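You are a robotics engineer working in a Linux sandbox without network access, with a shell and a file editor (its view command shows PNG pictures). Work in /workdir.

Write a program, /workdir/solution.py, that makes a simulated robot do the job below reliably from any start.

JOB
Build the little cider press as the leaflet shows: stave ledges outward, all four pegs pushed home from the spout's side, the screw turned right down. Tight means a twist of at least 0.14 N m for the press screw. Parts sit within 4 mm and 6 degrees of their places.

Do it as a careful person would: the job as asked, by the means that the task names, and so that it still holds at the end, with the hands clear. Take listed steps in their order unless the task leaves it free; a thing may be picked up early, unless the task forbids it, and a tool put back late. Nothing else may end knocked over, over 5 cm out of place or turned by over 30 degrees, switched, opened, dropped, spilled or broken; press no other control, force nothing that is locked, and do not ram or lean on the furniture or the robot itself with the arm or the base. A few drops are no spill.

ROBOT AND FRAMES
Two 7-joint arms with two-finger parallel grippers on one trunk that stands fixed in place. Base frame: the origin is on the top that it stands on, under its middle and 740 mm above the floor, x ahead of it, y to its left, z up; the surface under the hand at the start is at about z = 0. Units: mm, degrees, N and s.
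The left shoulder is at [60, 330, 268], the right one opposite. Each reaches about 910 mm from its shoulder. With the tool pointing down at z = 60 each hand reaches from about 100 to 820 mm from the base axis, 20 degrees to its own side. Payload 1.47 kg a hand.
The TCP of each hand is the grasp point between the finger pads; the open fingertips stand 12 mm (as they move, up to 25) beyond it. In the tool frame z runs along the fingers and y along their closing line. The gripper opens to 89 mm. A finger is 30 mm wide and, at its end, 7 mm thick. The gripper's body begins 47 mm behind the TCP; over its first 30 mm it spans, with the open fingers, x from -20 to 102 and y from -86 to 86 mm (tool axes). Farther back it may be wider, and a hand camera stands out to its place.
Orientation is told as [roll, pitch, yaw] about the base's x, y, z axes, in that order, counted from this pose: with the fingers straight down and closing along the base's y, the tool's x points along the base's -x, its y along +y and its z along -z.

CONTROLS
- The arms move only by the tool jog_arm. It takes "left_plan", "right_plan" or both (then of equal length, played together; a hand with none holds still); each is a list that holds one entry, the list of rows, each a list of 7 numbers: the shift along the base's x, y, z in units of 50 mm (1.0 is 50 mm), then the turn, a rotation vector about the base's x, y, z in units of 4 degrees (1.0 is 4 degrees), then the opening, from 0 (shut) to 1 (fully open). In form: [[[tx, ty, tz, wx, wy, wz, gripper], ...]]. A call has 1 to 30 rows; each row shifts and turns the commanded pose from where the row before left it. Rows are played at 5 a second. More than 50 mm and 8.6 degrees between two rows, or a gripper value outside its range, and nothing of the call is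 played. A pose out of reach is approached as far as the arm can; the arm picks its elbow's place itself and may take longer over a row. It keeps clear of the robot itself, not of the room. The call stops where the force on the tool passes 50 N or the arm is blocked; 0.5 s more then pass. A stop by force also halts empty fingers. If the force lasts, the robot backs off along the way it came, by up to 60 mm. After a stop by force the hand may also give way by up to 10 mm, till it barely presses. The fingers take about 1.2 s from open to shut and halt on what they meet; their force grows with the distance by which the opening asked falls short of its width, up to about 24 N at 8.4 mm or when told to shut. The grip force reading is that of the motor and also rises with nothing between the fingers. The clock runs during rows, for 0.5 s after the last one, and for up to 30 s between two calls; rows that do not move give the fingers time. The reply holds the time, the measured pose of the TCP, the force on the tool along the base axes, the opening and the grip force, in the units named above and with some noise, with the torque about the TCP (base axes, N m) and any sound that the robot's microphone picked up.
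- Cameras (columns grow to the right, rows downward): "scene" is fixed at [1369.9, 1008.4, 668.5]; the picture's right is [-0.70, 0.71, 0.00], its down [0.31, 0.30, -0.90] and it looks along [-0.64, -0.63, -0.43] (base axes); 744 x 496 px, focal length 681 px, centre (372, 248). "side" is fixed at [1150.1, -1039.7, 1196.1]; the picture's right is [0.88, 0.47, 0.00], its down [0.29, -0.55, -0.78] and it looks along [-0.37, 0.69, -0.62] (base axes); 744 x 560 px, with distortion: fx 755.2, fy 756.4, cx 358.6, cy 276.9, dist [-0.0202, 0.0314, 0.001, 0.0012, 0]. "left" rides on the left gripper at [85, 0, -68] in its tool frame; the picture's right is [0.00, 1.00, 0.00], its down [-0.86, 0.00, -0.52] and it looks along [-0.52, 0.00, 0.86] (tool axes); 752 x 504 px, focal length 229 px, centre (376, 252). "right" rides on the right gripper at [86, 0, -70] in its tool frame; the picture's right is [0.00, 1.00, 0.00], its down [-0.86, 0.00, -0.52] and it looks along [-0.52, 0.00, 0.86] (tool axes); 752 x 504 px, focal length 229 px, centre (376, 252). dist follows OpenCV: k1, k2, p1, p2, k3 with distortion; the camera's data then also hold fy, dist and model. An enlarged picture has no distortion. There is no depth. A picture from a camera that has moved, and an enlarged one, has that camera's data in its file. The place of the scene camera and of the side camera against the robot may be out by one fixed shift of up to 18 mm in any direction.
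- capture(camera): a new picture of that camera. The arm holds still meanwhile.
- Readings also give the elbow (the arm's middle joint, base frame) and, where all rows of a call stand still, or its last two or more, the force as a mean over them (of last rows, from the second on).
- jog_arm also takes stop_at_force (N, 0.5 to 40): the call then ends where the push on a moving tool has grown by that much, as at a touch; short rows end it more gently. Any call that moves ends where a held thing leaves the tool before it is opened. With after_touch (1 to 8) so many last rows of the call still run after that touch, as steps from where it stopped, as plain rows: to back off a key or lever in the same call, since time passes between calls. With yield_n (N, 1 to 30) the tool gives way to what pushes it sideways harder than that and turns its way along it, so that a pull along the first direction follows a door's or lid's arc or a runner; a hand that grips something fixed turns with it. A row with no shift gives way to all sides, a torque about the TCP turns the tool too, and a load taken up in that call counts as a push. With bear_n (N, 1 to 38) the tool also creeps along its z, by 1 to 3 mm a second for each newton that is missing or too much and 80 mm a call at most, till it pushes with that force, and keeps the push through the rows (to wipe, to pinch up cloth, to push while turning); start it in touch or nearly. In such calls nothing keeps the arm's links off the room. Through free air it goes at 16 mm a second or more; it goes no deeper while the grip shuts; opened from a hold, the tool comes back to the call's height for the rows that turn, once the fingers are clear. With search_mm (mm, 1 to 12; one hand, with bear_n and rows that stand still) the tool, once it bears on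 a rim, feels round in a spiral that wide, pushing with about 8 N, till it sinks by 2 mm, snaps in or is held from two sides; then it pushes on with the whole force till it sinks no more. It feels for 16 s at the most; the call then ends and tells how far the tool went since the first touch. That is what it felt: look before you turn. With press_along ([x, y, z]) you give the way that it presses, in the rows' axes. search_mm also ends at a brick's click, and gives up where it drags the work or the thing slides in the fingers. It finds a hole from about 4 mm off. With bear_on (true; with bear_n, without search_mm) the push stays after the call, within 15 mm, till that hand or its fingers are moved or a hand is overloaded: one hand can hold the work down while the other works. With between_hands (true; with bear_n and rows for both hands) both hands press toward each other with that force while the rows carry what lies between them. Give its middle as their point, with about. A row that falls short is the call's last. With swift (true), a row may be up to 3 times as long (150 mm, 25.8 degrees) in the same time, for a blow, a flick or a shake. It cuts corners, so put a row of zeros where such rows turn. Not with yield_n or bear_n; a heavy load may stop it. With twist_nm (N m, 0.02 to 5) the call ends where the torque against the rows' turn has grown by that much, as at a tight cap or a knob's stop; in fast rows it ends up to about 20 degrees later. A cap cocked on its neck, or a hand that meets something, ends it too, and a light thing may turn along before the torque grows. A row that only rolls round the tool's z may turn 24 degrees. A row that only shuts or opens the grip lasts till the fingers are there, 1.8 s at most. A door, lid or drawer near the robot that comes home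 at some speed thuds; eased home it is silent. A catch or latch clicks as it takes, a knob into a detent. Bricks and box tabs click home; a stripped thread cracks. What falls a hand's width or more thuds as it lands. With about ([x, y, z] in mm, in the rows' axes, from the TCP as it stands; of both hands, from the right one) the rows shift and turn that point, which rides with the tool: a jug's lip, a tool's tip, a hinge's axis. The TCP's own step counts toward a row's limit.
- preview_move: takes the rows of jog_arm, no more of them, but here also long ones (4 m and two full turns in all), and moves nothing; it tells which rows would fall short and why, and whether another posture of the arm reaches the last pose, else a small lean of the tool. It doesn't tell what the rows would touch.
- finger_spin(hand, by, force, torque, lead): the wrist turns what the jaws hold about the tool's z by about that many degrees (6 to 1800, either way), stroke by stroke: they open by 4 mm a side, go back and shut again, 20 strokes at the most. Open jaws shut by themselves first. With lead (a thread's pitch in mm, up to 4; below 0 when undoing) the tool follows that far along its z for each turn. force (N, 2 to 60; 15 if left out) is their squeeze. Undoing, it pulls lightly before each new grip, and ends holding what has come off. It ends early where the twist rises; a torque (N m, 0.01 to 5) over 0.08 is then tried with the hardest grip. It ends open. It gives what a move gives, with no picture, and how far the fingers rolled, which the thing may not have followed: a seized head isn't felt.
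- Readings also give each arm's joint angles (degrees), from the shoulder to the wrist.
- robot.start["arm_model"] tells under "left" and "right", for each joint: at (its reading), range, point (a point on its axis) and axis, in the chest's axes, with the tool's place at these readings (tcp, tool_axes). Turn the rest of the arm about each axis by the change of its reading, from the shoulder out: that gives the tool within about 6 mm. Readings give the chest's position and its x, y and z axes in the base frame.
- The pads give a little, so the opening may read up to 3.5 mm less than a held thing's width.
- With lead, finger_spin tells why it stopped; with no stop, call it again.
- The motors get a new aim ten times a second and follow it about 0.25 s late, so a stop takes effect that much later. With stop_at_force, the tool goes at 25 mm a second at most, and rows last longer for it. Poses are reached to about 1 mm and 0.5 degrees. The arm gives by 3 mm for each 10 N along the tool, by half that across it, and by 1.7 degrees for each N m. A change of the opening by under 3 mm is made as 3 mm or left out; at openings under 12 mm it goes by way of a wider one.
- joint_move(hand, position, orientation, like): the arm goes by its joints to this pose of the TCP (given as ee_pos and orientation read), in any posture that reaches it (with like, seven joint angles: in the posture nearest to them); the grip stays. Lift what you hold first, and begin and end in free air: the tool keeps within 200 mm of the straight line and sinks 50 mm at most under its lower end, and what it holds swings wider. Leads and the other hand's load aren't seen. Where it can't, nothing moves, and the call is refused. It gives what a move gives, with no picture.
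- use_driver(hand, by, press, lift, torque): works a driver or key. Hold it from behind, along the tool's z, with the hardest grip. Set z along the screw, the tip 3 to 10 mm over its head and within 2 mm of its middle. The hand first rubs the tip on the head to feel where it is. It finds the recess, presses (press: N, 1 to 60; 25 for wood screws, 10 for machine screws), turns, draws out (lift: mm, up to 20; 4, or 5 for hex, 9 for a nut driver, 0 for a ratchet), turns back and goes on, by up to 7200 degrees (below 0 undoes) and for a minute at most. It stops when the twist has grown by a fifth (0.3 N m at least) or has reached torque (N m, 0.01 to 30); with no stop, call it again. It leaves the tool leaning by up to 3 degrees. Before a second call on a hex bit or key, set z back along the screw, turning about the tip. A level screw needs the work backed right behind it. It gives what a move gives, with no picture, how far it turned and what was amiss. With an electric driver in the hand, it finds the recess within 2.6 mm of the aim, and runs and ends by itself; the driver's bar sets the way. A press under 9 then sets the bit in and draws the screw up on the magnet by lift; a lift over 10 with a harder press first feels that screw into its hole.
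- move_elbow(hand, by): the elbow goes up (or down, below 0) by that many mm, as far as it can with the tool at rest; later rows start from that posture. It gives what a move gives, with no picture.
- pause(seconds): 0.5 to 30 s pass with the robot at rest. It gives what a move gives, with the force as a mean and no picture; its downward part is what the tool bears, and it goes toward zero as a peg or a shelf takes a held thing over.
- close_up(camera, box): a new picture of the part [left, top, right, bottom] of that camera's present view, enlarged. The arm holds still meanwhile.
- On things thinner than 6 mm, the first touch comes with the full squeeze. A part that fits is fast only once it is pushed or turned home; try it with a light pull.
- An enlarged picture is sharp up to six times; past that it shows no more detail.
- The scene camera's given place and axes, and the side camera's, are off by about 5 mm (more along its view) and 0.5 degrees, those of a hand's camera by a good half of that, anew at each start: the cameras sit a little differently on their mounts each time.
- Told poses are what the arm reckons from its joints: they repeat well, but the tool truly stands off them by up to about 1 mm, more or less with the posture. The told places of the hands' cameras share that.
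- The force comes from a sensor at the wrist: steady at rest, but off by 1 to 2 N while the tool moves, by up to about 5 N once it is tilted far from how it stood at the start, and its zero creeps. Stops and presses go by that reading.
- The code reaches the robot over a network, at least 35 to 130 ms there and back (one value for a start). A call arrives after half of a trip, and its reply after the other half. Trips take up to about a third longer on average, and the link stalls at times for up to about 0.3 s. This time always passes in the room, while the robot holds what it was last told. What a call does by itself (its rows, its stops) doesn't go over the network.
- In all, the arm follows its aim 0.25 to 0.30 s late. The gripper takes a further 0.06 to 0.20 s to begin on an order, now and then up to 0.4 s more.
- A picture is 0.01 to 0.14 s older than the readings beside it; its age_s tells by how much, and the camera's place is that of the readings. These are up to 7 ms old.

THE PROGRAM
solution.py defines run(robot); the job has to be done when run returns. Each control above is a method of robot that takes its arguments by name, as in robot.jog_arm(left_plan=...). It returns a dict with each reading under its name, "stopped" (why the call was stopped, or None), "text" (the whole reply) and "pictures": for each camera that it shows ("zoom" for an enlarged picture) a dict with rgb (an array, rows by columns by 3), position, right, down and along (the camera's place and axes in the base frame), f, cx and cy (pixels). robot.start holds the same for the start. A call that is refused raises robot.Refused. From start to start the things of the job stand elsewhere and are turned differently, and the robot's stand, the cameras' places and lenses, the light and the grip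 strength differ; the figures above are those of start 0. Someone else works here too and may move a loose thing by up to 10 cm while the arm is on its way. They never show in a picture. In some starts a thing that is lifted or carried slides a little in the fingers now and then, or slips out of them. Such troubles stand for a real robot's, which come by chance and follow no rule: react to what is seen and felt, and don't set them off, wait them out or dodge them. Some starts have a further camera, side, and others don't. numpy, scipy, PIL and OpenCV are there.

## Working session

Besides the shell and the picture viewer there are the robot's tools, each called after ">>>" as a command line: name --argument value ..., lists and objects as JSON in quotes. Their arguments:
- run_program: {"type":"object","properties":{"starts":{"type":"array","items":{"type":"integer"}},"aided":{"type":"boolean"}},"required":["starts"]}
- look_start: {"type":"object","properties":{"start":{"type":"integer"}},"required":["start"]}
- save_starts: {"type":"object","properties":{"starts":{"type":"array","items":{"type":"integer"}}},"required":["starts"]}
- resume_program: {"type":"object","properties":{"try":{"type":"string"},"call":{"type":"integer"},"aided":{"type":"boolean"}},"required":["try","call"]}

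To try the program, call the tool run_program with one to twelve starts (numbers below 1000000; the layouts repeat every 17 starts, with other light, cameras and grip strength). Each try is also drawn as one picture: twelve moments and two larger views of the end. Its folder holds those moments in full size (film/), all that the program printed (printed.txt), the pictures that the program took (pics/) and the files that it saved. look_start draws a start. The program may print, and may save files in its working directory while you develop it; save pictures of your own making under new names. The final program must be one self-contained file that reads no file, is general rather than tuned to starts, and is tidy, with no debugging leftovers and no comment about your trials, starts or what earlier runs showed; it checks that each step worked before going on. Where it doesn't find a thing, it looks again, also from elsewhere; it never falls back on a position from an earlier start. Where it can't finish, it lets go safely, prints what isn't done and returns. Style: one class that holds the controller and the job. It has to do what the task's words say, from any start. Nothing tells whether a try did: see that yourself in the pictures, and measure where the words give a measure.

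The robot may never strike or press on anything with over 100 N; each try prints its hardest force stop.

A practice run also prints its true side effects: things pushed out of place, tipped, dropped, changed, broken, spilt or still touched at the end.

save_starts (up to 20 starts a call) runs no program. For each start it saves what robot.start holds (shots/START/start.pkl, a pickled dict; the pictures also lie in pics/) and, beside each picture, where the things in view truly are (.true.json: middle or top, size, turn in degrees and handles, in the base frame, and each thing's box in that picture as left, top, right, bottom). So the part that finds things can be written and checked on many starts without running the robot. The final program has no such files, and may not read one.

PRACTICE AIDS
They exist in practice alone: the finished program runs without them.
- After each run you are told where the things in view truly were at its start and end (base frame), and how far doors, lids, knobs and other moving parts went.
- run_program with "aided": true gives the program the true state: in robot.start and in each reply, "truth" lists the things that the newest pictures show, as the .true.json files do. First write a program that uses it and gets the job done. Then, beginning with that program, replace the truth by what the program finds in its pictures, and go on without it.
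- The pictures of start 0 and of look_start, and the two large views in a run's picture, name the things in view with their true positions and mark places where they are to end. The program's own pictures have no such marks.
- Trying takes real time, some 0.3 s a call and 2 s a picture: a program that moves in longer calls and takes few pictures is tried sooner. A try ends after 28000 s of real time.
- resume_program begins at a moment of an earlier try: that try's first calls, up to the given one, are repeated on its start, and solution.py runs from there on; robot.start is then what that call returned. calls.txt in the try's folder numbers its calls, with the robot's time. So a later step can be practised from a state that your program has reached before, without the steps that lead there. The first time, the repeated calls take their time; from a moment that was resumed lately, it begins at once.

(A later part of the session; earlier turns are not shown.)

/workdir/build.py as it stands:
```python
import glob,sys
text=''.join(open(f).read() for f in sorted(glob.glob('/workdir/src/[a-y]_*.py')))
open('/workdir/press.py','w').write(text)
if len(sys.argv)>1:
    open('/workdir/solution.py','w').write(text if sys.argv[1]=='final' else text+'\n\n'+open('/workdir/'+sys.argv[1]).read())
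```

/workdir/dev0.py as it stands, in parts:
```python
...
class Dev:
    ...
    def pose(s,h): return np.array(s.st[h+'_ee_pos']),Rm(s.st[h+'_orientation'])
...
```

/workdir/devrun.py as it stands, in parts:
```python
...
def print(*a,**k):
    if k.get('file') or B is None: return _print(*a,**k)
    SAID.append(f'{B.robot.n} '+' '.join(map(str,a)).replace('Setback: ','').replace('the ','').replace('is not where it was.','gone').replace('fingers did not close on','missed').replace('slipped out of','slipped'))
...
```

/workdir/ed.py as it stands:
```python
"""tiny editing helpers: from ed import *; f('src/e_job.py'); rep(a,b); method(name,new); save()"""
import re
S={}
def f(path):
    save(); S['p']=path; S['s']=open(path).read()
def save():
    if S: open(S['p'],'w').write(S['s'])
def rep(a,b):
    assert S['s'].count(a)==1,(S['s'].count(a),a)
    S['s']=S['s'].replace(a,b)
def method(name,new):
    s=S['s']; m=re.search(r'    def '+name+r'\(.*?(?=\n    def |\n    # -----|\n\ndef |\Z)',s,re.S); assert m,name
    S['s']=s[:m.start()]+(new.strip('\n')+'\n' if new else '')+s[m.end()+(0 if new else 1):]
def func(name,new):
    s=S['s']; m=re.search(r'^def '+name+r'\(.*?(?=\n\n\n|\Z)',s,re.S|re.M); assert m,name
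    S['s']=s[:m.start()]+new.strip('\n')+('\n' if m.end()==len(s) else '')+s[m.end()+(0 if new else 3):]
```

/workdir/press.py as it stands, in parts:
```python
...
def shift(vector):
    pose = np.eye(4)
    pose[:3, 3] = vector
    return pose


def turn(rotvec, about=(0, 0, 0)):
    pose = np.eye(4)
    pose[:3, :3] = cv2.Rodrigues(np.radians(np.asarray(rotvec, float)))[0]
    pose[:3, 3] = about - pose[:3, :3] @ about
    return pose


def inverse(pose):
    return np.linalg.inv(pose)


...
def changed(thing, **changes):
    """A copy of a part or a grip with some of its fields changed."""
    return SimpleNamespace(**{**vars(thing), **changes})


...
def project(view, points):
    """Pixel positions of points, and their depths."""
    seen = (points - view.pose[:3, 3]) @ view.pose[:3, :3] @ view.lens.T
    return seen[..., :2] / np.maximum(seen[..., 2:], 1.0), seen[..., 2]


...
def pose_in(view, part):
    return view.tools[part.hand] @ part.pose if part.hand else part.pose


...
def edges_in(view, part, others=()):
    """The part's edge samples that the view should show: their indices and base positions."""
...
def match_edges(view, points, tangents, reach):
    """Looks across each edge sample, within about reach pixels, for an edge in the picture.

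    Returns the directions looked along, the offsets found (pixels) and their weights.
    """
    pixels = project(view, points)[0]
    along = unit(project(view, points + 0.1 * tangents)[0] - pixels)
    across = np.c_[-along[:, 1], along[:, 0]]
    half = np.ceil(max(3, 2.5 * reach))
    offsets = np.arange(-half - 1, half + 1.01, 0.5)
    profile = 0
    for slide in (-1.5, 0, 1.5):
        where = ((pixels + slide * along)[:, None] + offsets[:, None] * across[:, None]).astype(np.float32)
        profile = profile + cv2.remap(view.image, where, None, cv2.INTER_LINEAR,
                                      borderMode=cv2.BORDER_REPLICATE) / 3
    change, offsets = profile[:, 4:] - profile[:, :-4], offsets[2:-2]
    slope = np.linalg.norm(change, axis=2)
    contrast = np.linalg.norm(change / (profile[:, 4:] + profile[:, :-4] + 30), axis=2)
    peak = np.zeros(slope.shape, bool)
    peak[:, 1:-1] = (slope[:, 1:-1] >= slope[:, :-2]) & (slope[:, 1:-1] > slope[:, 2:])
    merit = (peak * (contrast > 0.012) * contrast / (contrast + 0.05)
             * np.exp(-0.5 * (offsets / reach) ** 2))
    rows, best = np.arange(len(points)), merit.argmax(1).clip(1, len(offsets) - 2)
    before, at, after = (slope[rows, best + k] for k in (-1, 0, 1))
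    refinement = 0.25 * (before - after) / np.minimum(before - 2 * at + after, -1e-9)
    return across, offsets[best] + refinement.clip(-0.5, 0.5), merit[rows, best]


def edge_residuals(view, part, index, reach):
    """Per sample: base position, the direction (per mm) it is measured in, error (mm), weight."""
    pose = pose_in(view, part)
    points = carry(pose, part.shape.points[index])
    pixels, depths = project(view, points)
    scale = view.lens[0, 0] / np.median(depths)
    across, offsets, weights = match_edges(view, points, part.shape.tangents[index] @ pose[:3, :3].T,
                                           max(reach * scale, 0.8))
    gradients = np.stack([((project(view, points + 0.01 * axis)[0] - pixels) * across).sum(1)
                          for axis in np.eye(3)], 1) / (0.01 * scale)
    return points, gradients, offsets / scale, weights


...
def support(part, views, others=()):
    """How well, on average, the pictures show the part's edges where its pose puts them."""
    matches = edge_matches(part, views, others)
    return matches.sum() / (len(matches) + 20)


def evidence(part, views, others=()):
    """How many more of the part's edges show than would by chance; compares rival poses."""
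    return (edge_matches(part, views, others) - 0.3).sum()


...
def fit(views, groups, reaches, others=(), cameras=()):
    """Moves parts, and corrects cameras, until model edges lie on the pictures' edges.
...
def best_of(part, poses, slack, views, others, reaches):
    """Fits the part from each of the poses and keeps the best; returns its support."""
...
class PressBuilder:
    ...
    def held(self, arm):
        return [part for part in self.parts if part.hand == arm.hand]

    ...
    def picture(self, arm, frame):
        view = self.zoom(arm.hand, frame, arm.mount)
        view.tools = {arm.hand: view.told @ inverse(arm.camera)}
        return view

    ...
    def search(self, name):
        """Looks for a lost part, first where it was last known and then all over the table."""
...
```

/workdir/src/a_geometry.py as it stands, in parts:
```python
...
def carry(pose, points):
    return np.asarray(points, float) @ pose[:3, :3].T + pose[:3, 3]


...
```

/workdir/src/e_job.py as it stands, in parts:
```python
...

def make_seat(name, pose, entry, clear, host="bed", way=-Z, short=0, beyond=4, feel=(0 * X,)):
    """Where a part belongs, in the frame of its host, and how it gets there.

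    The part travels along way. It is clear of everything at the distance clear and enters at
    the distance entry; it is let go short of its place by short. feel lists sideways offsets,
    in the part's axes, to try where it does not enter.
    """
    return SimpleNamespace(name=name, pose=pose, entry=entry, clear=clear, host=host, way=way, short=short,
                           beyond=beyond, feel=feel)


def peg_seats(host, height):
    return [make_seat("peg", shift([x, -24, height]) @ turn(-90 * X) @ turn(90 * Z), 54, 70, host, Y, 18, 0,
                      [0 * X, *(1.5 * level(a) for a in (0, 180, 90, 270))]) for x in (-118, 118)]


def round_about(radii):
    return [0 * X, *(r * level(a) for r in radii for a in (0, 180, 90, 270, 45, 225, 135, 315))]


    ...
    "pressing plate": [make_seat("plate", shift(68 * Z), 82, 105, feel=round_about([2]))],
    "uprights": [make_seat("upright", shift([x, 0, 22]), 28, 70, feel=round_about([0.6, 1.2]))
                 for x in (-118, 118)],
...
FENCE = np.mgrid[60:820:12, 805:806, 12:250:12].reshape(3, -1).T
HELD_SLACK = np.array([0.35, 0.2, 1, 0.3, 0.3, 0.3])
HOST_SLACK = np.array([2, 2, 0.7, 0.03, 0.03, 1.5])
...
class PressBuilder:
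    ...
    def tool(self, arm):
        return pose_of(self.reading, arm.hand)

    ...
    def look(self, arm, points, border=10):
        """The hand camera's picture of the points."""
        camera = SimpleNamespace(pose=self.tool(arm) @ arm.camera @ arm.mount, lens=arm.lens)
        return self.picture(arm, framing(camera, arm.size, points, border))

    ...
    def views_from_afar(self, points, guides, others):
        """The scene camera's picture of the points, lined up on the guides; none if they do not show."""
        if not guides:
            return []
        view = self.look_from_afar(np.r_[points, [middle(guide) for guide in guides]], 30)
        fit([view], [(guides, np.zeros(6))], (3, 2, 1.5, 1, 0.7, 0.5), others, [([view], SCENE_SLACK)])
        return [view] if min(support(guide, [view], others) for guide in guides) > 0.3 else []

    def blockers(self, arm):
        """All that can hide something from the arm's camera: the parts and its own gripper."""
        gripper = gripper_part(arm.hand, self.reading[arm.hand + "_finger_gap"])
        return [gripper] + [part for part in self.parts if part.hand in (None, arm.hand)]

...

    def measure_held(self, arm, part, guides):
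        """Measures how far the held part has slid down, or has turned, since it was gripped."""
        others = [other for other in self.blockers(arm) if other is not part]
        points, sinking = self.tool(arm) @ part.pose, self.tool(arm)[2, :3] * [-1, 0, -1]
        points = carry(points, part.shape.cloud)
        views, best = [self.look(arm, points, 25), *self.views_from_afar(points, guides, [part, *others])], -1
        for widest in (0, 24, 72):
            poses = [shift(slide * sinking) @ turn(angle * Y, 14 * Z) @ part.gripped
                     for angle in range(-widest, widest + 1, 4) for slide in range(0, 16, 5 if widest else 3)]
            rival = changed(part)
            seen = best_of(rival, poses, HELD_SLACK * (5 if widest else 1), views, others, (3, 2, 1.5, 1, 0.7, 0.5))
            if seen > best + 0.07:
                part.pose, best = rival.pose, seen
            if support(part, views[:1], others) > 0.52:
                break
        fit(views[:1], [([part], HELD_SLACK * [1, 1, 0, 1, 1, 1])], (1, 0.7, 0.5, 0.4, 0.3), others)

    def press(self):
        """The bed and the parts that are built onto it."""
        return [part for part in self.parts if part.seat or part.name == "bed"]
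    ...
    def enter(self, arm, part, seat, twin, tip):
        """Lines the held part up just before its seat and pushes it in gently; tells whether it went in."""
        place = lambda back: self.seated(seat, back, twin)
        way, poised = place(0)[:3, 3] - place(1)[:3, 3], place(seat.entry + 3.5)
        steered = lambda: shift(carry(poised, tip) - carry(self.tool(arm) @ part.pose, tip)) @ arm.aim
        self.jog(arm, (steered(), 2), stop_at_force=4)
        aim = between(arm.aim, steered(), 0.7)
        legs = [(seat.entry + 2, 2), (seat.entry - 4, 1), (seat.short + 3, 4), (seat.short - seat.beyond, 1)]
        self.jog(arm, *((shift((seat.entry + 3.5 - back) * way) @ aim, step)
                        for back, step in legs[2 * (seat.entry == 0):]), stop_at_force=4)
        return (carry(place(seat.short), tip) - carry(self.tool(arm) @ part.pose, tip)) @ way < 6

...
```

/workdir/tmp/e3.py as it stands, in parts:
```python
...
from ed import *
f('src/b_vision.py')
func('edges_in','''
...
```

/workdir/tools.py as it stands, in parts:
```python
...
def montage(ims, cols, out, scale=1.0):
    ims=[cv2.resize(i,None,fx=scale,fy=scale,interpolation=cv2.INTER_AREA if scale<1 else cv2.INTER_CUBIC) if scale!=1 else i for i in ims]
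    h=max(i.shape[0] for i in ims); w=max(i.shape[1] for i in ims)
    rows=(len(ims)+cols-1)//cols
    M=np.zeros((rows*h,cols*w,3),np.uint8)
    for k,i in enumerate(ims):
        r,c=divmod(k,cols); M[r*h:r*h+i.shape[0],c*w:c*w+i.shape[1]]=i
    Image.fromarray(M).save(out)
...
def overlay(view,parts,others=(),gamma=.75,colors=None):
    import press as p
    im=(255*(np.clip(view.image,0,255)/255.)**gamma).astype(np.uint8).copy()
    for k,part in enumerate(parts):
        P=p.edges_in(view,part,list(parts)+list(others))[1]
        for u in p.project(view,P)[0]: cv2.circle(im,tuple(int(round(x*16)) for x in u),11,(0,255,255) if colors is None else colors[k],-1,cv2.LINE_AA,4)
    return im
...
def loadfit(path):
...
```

View /workdir/tmp/m1.png

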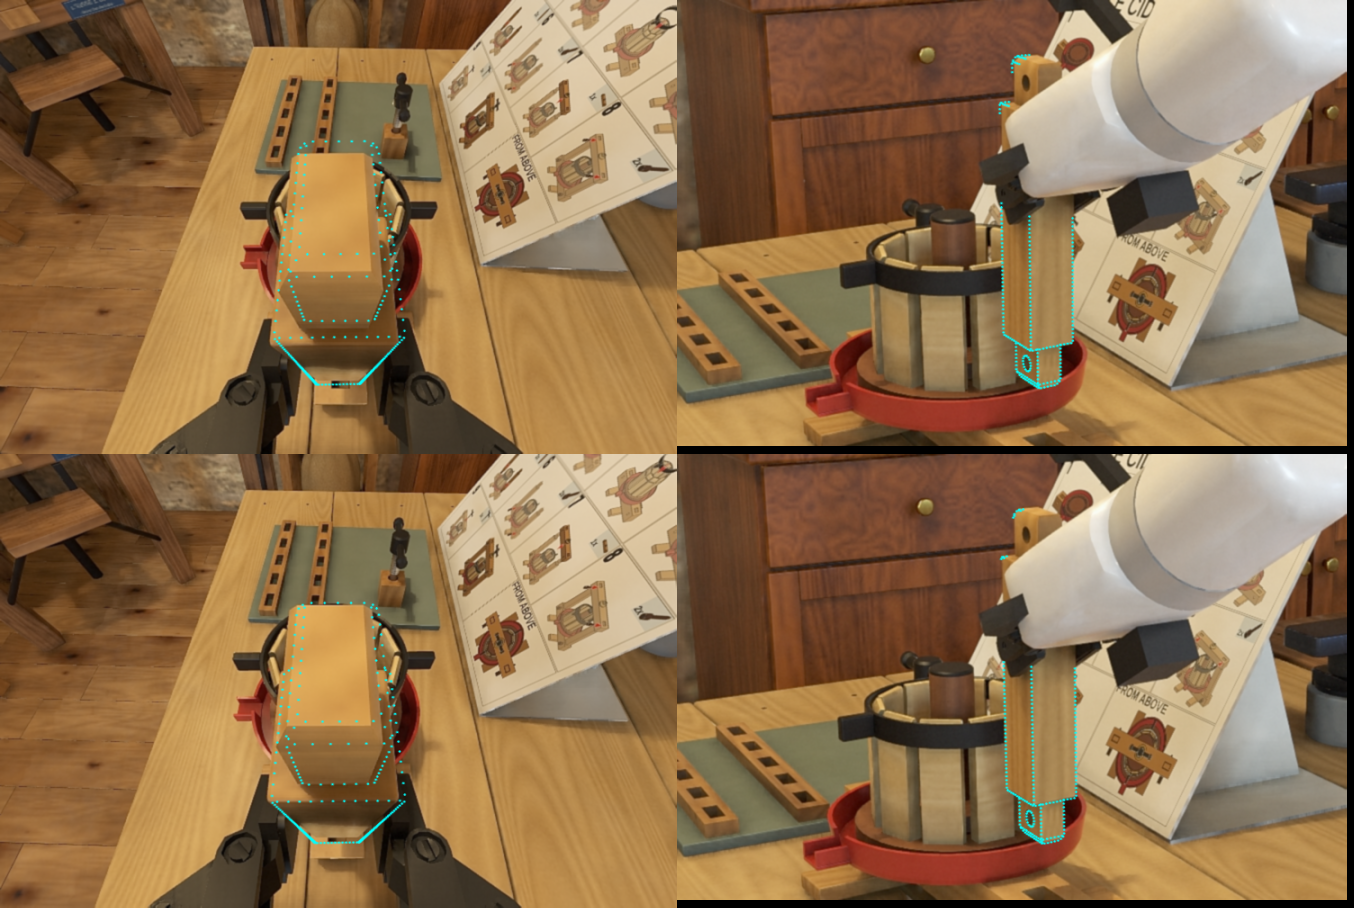

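```bash
cd /workdir && grep -n "def upright_shape" -A12 src/a_geometry.py | cut -c1-140; for r in runs/035_start* runs/03[1-4]_start*; do grep "^#" $r/log.txt | awk -v r=${r:5} '/inspect upright \(/{g=$0; sub(/.*grip/,"",g)} /put upright/{if(n)print r,G,n,s; G=g; n=0; on=1} /put (peg|beam|stave|hoop|plate|screw)/{if(on&&n)print r,G,n,s; on=0;n=0} on&&/fit held/{s=$(NF-1)} on&&/enter/{n++} END{if(on&&n)print r,G,n,s}'; done | sed 's/, /,/g' | grep -v "0.0,0.0,18[0-9]\|0.0,0.0,2[0-9]\.[0-9]\]" | head -30
```

```text
204:def upright_shape():
205-    """Origin in the middle of one end, the holes along y; both ends are alike."""
206-    holes = [(lathe([(5, 8 * side)], 16, 1) + height * Z, side * Y)
207-             for side in (-1, 1) for height in (13, 189)]
208-    tenon = np.r_[rectangle(-12, 12, -6, 6, 0), box(-14, 14, -8, 8, 3.5, 28)]
209-    return make_shape([box(-17.7, 17.7, -14.7, 14.7, 28, 174), tenon, 202 * Z - tenon], holes, step=2.5)
210-
211-
212-def beam_shape():
213-    """Origin in the middle of the underside, x along the beam."""
214-    return make_shape([box(-145, 145, -24, 24, 0, 30), lathe([(20, 30), (20, 33), (14, 40)])],
215-                      mortises(30, 15) + [(lathe([(7, 40)], 16), Z)])
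216-
035_start102  ([14.5,0.0,158.4],[0.0,60.0,180.0]) 30 2 s0.61/0.63
035_start103  ([0.0,8.2,164.2],[90.0,30.0,180.0]) 36 1 s0.61/0.49
035_start103  ([0.0,-11.6,161.6],[-90.0,45.0,180.0]) 36 1 s0.67/0.50
035_start105  ([8.4,0.0,164.5],[0.0,30.0,180.0]) 30 1 s0.61/0.57
035_start107  ([0.0,8.2,164.2],[90.0,30.0,180.0]) 36 1 s0.62/0.38
035_start107  ([0.0,-8.2,164.2],[-90.0,30.0,180.0]) 36 1 s0.63/0.59
035_start108  ([0.0,11.6,161.6],[90.0,45.0,180.0]) 36 1 s0.65/0.55
035_start108  ([0.0,17.6,160.2],[-90.0,-60.0,180.0]) 36 1 s0.64/0.63
035_start113  ([-14.5,0.0,128.4],[0.0,-60.0,180.0]) 30 17 s0.46/0.44
035_start113  ([-14.5,0.0,128.4],[0.0,-60.0,180.0]) 30 17 s0.43/0.42
035_start113  ([12.8,0.0,101.0],[0.0,-90.0,0.0]) 30 3 s0.69/0.54
035_start113  ([0.0,-8.2,164.2],[-90.0,30.0,180.0]) 36 1 s0.65/0.41
035_start114  ([0.0,12.4,101.0],[90.0,-90.0,0.0]) 36 1 s0.57
035_start114  ([0.0,14.4,37.6],[90.0,-45.0,0.0]) 36 1 s0.60/0.50
035_start114  ([8.4,0.0,164.5],[0.0,30.0,180.0]) 30 1 s0.60/0.46
035_start115  ([0.0,14.4,164.4],[90.0,45.0,180.0]) 36 1 s0.57
035_start115  ([-11.9,0.0,161.9],[180.0,45.0,180.0]) 30 1 s0.57/0.40
035_start115  ([0.0,14.4,37.6],[90.0,-45.0,0.0]) 36 1 s0.70/0.54
035_start118  ([0.0,-8.2,164.2],[-90.0,30.0,180.0]) 36 1 s0.72/0.59
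```

```bash
cd /workdir && cat > tmp/t3.py <<'E'
import numpy as np,press as p,tools,cv2,sys
ims=[]
for f in ['035_start113/fit0447_held*','035_start113/fit0612_held*']:
    V,P,O=tools.loadfit(f); q=P[0]
    for v in V:
        T=p.pose_in(v,q)
        c=p.project(v,p.carry(T,np.array([[0,0,15.],[0,0,187.]])))[0]
        im=tools.overlay(v,P,O,gamma=.9)
        if v is V[0]: x,y,h=376,290,150
        else: x,y,h=int(c[c[:,1].argmax(),0]),int(c[:,1].max())-15,60
        raw=np.uint8(v.image)[max(y-h,0):y+h,x-h:x+h]
        a=cv2.resize(raw,(480,480),interpolation=cv2.INTER_CUBIC); s=480/(2*h)
        for u in p.project(v,p.edges_in(v,q,O)[1])[0]: cv2.circle(a,tuple(int(round(z*16)) for z in ((u-[x-h,y-h]+.5)*s-.5)),14,(0,255,255),-1,cv2.LINE_AA,4)
        ims.append(a)
tools.montage(ims,2,'tmp/m1.png')
E
ls runs/035_start113 | grep "fit06[0-3].*held"; ./p tmp/t3.py
```

```text
fit0613_held.pkl
fit0623_held.pkl
fit0632_held.pklTraceback (most recent call last):
  File "/workdir/tmp/t3.py", line 4, in <module>
    V,P,O=tools.loadfit(f); q=P[0]
          ~~~~~~~~~~~~~^^^
  File "/workdir/tools.py", line 32, in loadfit
    V,(P,O)=pickle.load(open(glob.glob('/workdir/runs/'+path)[0],'rb'))
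                             ~~~~~~~~~~~~~~~~~~~~~~~~~~~~~~~~^^^
IndexError: list index out of range
```

```bash
cd /workdir && sed -i 's/fit0612_held/fit0613_held/' tmp/t3.py && ./p tmp/t3.py
```

```text
(no output)
```

View /workdir/tmp/m1.png

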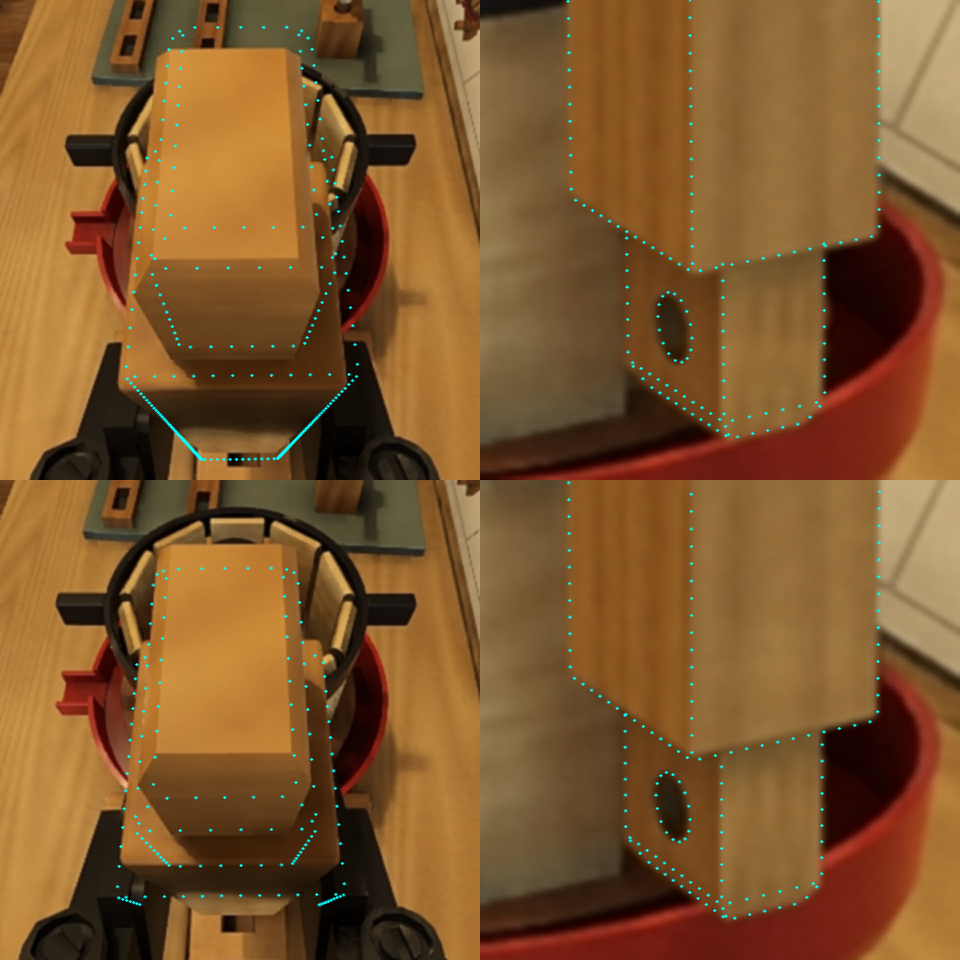

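```bash
cd /workdir && cat > tmp/e2.py <<'E'
from ed import *
f('src/b_vision.py')
rep('''    """Looks across each edge sample, within about reach pixels, for an edge in the picture.
''','''    """Looks across each edge sample, within about its reach in pixels, for an edge in the picture.
''')
rep("half = np.ceil(max(3, 2.5 * reach))","half = np.ceil(max(3, 2.5 * np.median(reach), 1.5 * reach.max()))")
rep("np.exp(-0.5 * (offsets / reach) ** 2))","np.exp(-0.5 * (offsets / reach[:, None]) ** 2))")
rep("scale = view.lens[0, 0] / np.median(depths)","scale = view.lens[0, 0] / depths")
rep("max(reach * scale, 0.8))","np.maximum(reach * scale, 0.8))")
rep("for axis in np.eye(3)], 1) / (0.01 * scale)","for axis in np.eye(3)], 1) / (0.01 * scale[:, None])")
save()
E
cp press.py tmp/press_old.py; ./p tmp/e2.py; ./p build.py; cat > tmp/t4.py <<'E'
import numpy as np,press as p,tools,cv2,sys,itertools,time
from press import *
np.set_printoptions(precision=2,suppress=True,linewidth=200)
def dif(A,B):
    D=inverse(A)@B; return np.r_[D[:3,3],Rotation.from_matrix(D[:3,:3]).as_rotvec(degrees=True)].round(2)
for f in ['035_start113/fit0447_held*','035_start113/fit0456_held*','035_start113/fit0613_held*','035_start113/fit0632_held*']:
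    V,P,O=tools.loadfit(f); q=P[0]; used=q.pose; R=[]
    for dx,dz,a in itertools.product(range(-9,10,3),range(-6,13,3),(-4,0,4)):
        r=changed(q,pose=shift([dx,0,dz])@turn(a*Y,14*Z)@q.before)
        fit(V,[([r],[2,.5,2,.3,2,.3])],(3,2,1.5,1,.7,.5),O)
        R.append((evidence(r,V,O),[round(support(r,[v],O),2) for v in V],dif(shift(14*Z),r.pose@inverse(q.before)@shift(14*Z)),dif(used,r.pose)))
    R.sort(key=lambda r:-r[0]); print(f,round(evidence(q,V,O)))
    for r in R[:1]+R[4:40:12]: print('  ',round(r[0]),*r[1:])
E
./p tmp/t4.py | sed 's/np.float64//g'
```

```text
035_start113/fit0447_held* 120
   172 [(0.66), (0.54)] [-1.36 -0.5   2.04 -0.25  1.83 -0.47] [ 3.02 -1.43 -0.94 -0.82 -1.44 -0.1 ]
   169 [(0.67), (0.52)] [-1.53 -0.52  2.2  -0.23  1.8  -0.47] [ 3.   -1.39 -1.17 -0.81 -1.41 -0.09]
   105 [(0.49), (0.48)] [-4.8  -0.12  4.06 -0.07  1.91 -0.34] [ 3.19 -1.41 -4.92 -0.62 -1.52 -0.02]
   87 [(0.45), (0.44)] [-6.15  0.19  6.01  0.    1.26 -0.17] [ 2.83 -1.34 -7.13 -0.43 -0.87 -0.04]
035_start113/fit0456_held* 104
   167 [(0.66), (0.52)] [-1.42 -0.43  2.   -0.29  1.76 -0.5 ] [ 3.51 -1.46 -0.09 -0.83 -1.1  -0.06]
   162 [(0.66), (0.5)] [-1.61 -0.47  2.19 -0.26  1.74 -0.49] [ 3.55 -1.38 -0.35 -0.81 -1.09 -0.04]
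   98 [(0.51), (0.53)] [-3.83 -0.82 -2.58 -0.16  3.96 -0.21] [ 3.   -0.41  0.44 -0.51 -3.3  -0.09]
   86 [(0.53), (0.44)] [ 1.36  0.03 -3.31 -0.05  3.51 -0.11] [ 4.06 -0.92  5.21 -0.37 -2.85 -0.04]
035_start113/fit0613_held* 124
   151 [(0.65), (0.53)] [-5.11 -0.33  5.67 -0.39  2.93 -0.56] [ 2.26 -1.54 -0.84 -0.44  0.58 -0.18]
   119 [(0.45), (0.56)] [-4.24 -0.01  5.41  0.16  1.29  0.21] [-0.94  0.14  0.04  0.5   2.21 -0.12]
   98 [(0.52), (0.4)] [-1.41  0.13  4.12 -0.18  2.37 -0.33] [ 1.83 -1.34  3.09 -0.12  1.13 -0.13]
   81 [(0.46), (0.39)] [2.   0.08 1.58 0.16 1.19 0.12] [-0.9  -0.12  7.35  0.44  2.31 -0.07]
035_start113/fit0632_held* 120
   147 [(0.65), (0.51)] [-5.2  -0.37  5.77 -0.34  2.94 -0.57] [ 3.13 -2.33 -1.07 -1.09 -0.28 -0.34]
   124 [(0.47), (0.64)] [-6.   -0.77  2.11  0.08  3.44 -0.09] [ 0.68 -0.56  0.24 -0.47 -0.78 -0.24]
   101 [(0.44), (0.5)] [-3.88  0.08  6.96  0.06  0.78  0.15] [ 0.27 -1.02 -0.66 -0.27  1.88 -0.38]
   86 [(0.42), (0.47)] [-4.08  0.34  8.29 -0.13  1.37 -0.14] [ 2.51 -2.02 -1.54 -0.61  1.3  -0.39]
```

```bash
cd /workdir && cat > tmp/t5.py <<'E'
import re,glob,numpy as np,collections
np.set_printoptions(precision=2,suppress=True,linewidth=200)
for f in sorted(glob.glob('runs/035_start*/log.txt')):
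    D=collections.defaultdict(list); hand=None; E=collections.defaultdict(list)
    for l in open(f):
        if l.startswith('# put'): name,hand=l.split()[2:4]; k=0
        if 'fit held' in l: D[name,hand].append(np.array(re.search(r'\[(.*?)\]',l)[1].split(),float))
        if '# enter' in l:
            k+=1
            if 'True' in l: E[name].append(k)
    if not D: continue
    print(f[5:17],' '.join(f"{n[:2]}{h[0]}{np.median(v,0)[[1,3,5]]}" for (n,h),v in D.items() if n in('stave','peg','upright')).replace('  ',' '),{n[:2]:''.join(map(str,v)) for n,v in E.items() if max(v)>1})
E
./p tmp/t5.py
```

```text
035_start102 str[-0.07 0.24 -0.03] stl[ 0.27 -0.17 0.14] upl[0.44 0.21 0.06] pel[ 0.21 -0.07 -0.23] {}
035_start103 str[0.21 0.13 0.02] stl[ 0.41 -0.2  0.26] upl[ 0.67 -0.  0.23] pel[ 0.42 -0.08 -0.4 ] {}
035_start105 str[-0.03 0.27 -0.1 ] stl[-0.35 0.3 -0.17] upl[-0.64 -0.19 -0.1 ] pel[-0.45 0.15 0.4 ] {}
035_start107 str[0.17 0.11 0.08] stl[-0.02 -0.28 0.03] upl[0.12 0.16 0.08] pel[-0.13 0.03 0. ] {}
035_start108 str[-0.09 0.2 -0.06] stl[-0.13 -0.25 -0.11] upl[-0.05 0.09 -0.22] upr[ 0.  0.3 -0.03] pel[-0.05 0.01 0.03] {}
035_start113 str[0.03 0.1 0. ] stl[-1.  -1.05 -0.44] upl[-0.55 0.18 -0.01] pel[-0.6  0.1 -0.03] {}
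035_start114 str[ 0.03 0.16 -0.04] stl[0.15 0.01 0.05] upl[0.36 0.15 0.36] pel[ 0.18 -0.04 -0.07] {}
035_start115 upr[ 0.13 0.13 -0.02] str[0.05 0.14 0.06] stl[-0.75 -0.13 -0.13] upl[-0.54 -0.07 0.02] pel[-0.4 0.1 0.3] {}
035_start118 str[0.28 0.  0.05] stl[-0.42 0.19 -0.17] upl[-0.7 -0.07 -0.1 ] pel[-0.34 0.07 0.35] {}
```

```bash
cd /workdir && cat > tmp/t6.py <<'E'
import numpy as np,press as p,tools,cv2,sys,itertools,time,glob,collections
from press import *
np.set_printoptions(precision=3,suppress=True,linewidth=200)
R=collections.defaultdict(list)
SL=[[.35,.2,1,.3,.3,.3],[.35,.8,1,.12,.3,.12],[1,.8,1,.06,.3,.06],[1,.8,1,.1,.1,.1],[1,.8,1,.15,1,.15]]
for f in sorted(glob.glob('runs/035_start*/fit*held.pkl')):
    n=int(f.split('fit')[1][:4])
    if '113' in f and 450<n<790: continue
    V,P,O=tools.loadfit(f[5:]); q=P[0]
    if len(V)<2 or (q.name=='stave' and n%3): continue
    D=q.pose@inverse(q.before); s=carry(D,14*Z)-14*Z
    start=shift(s*[1,0,1]*(np.linalg.norm(s)>1.8))@q.before
    row=[]
    for sl in SL:
        r=changed(q,pose=start); fit(V[:1],[([r],np.array(sl))],(3,2,1.5,1,.7,.5,.4,.3),O)
        t=changed(r); fit(V[1:],[([t],np.array([2,2,2,0,0,0]))],(2,1.5,1,.7,.5,.4),O)
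        row.append([support(r,V[:1],O),support(r,V[1:],O),np.linalg.norm(t.pose[:3,3]-r.pose[:3,3])])
    R[q.name].append(row)
for k,v in R.items(): print(k,len(v),*np.mean(v,0).T)
E
time ./p tmp/t6.py
```

```text
stave 40 [0.636 0.647 0.651 0.652 0.655] [0.524 0.514 0.51  0.508 0.514] [0.67  0.669 0.654 0.668 0.652]
hoop 9 [0.628 0.65  0.664 0.664 0.668] [0.533 0.525 0.564 0.561 0.551] [1.139 1.19  1.034 1.034 0.967]
plate 9 [0.64  0.668 0.67  0.67  0.673] [0.494 0.486 0.48  0.482 0.479] [0.801 0.894 0.935 0.942 0.922]
upright 22 [0.621 0.652 0.652 0.653 0.661] [0.512 0.52  0.497 0.496 0.492] [0.942 0.955 0.965 0.981 0.965]
peg 45 [0.611 0.642 0.644 0.642 0.649] [0.478 0.473 0.481 0.481 0.483] [0.858 0.886 0.85  0.855 0.898]
beam 9 [0.665 0.689 0.699 0.698 0.7  ] [0.528 0.537 0.542 0.535 0.534] [1.423 1.552 1.532 1.5   1.39 ]
screw 8 [0.66  0.688 0.692 0.69  0.7  ] [0.558 0.548 0.55  0.553 0.545] [0.776 0.879 0.834 0.812 0.892]
real	0m33.132s
user	0m33.363s
sys	0m0.140s
```

```bash
cd /workdir && cat > tmp/e3.py <<'E'
from ed import *
f('src/e_job.py')
method('measure_held','''
    def measure_held(self, arm, part, guides):
        """Measures how far the held part has slid down, or has turned, since it was gripped."""
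        others = [other for other in self.blockers(arm) if other is not part]
        points = carry(self.tool(arm) @ part.pose, part.shape.cloud)
        views, best = [self.look(arm, points, 25), *self.views_from_afar(points, guides, [part, *others])], -1
        then, now = (tool[2, :3] * [-1, 0, -1] for tool in (part.source.pose @ inverse(part.gripped), self.tool(arm)))
        slides = 2.5 * np.unique([np.round(a * then + b * now) for a in range(7) for b in range(7 - a)], axis=0)
        for widest, every, enough in ((0, 1, 0.58), (4, 1, 0.52), (24, 2, 0.52), (72, 3, 0)):
            poses = [shift(slide) @ turn(angle * Y, 14 * Z) @ part.gripped
                     for angle in range(-widest, widest + 1, 4) for slide in slides[::every]]
            rival, slack = changed(part), HELD_SLACK * ([4, 1, 3, 1, 6, 1] if widest else 1)
            seen = best_of(rival, poses, slack, views, others, (3, 2, 1.5, 1, 0.7, 0.5))
            if seen > best + 0.05:
                part.pose, best = rival.pose, seen
            if support(part, views[:1], others) > enough:
                break
        fit(views[:1], [([part], HELD_SLACK * [1, 1, 0, 1, 1, 1])], (1, 0.7, 0.5, 0.4, 0.3), others)
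''')
rep("HELD_SLACK = np.array([0.35, 0.2, 1, 0.3, 0.3, 0.3])","HELD_SLACK = np.array([0.5, 0.5, 1, 0.15, 0.3, 0.15])")
rep("feel=round_about([0.6, 1.2]))","feel=round_about([1.1, 2.4]))")
rep('''def make_seat(name, pose, entry, clear, host="bed", way=-Z, short=0, beyond=4, feel=(0 * X,)):''',
'''def make_seat(name, pose, entry, clear, host="bed", way=-Z, short=0, beyond=4, leeway=6, feel=(0 * X,)):''')
rep('''    the distance entry; it is let go short of its place by short. feel lists sideways offsets,
    in the part's axes, to try where it does not enter.''','''    the distance entry; it is let go short of its place by short, or by up to leeway more. feel
    lists sideways offsets, in the part's axes, to try where it does not enter.''')
rep("beyond=beyond, feel=feel)","beyond=beyond, leeway=leeway, feel=feel)")
rep("54, 70, host, Y, 18, 0,\n","54, 70, host, Y, 18, 0, 12,\n")
rep("carry(self.tool(arm) @ part.pose, tip)) @ way < 6","carry(self.tool(arm) @ part.pose, tip)) @ way < seat.leeway")
save()
E
./p tmp/e3.py; ./p build.py; ./lx 035_start113 4 8 8 | cut -c1-170; grep "found upright" runs/035_start114/log.txt | sed 's/np.float64//g'; grep -c . runs/035_start114/log.txt
```

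```text
put upright left cost 5.6 [12]
fit held upright [-0.33 -0.39 0.36 0.07 -0.16 -0.14] s0.65/0.41 3s
enter True [-0.44 0.11 0.72 0.06 0.23 0.1 ]
fit sits upright [ 0.54 -0.87 -0.1 -0.01 -0.14 0.05] s0.74/0.66
sits True short 0.6
tate 857 ['upright']
inspect peg ([658.1,494.0,9.7],[105.8,85.9,-0.0]) left grip ([-21.8,-0.0,-21.3],[0.0,75.0,0.0]) 16
fit inspect peg [ 1.04 2.41 7.42 12.12 1.97 -0.78] s0.34/0.35
EXC the peg is not where it was
tate 863 ['upright']
874 survey_again [653. 517. 10.] new [('peg',([669.7,497.8,4.6],[-45.3,85.7,-150.6]),(0.74))] missing {} 12
tate 874 ['upright']
inspect peg ([669.7,497.8,4.6],[-74.8,86.2,-180.0]) left grip ([-21.8,-0.0,-21.3],[0.0,75.0,0.0]) 16
fit inspect peg [-3.91 -0.63 0. 0.03 0.65 0. ] s0.70/0.64
put peg left cost 2.9 [14]
fit held peg [-2.3 -0.78 2.96 0.02 -0.56 -1.36] s0.67/0.56 4s
enter True [ 0.81 0.67 -0.71 0.03 0.02 0.18]
#   found upright ([400.4, 492.9, 44.0], [119.8, 26.2, 94.3]) 0.62
#   found upright ([330.3, 462.8, 0.2], [40.1, -0.3, 0.1]) 0.53
830
```

```bash
cd /workdir
./p build.py dev.py && ./p -c "import solution"
```

```text
(no output)
```

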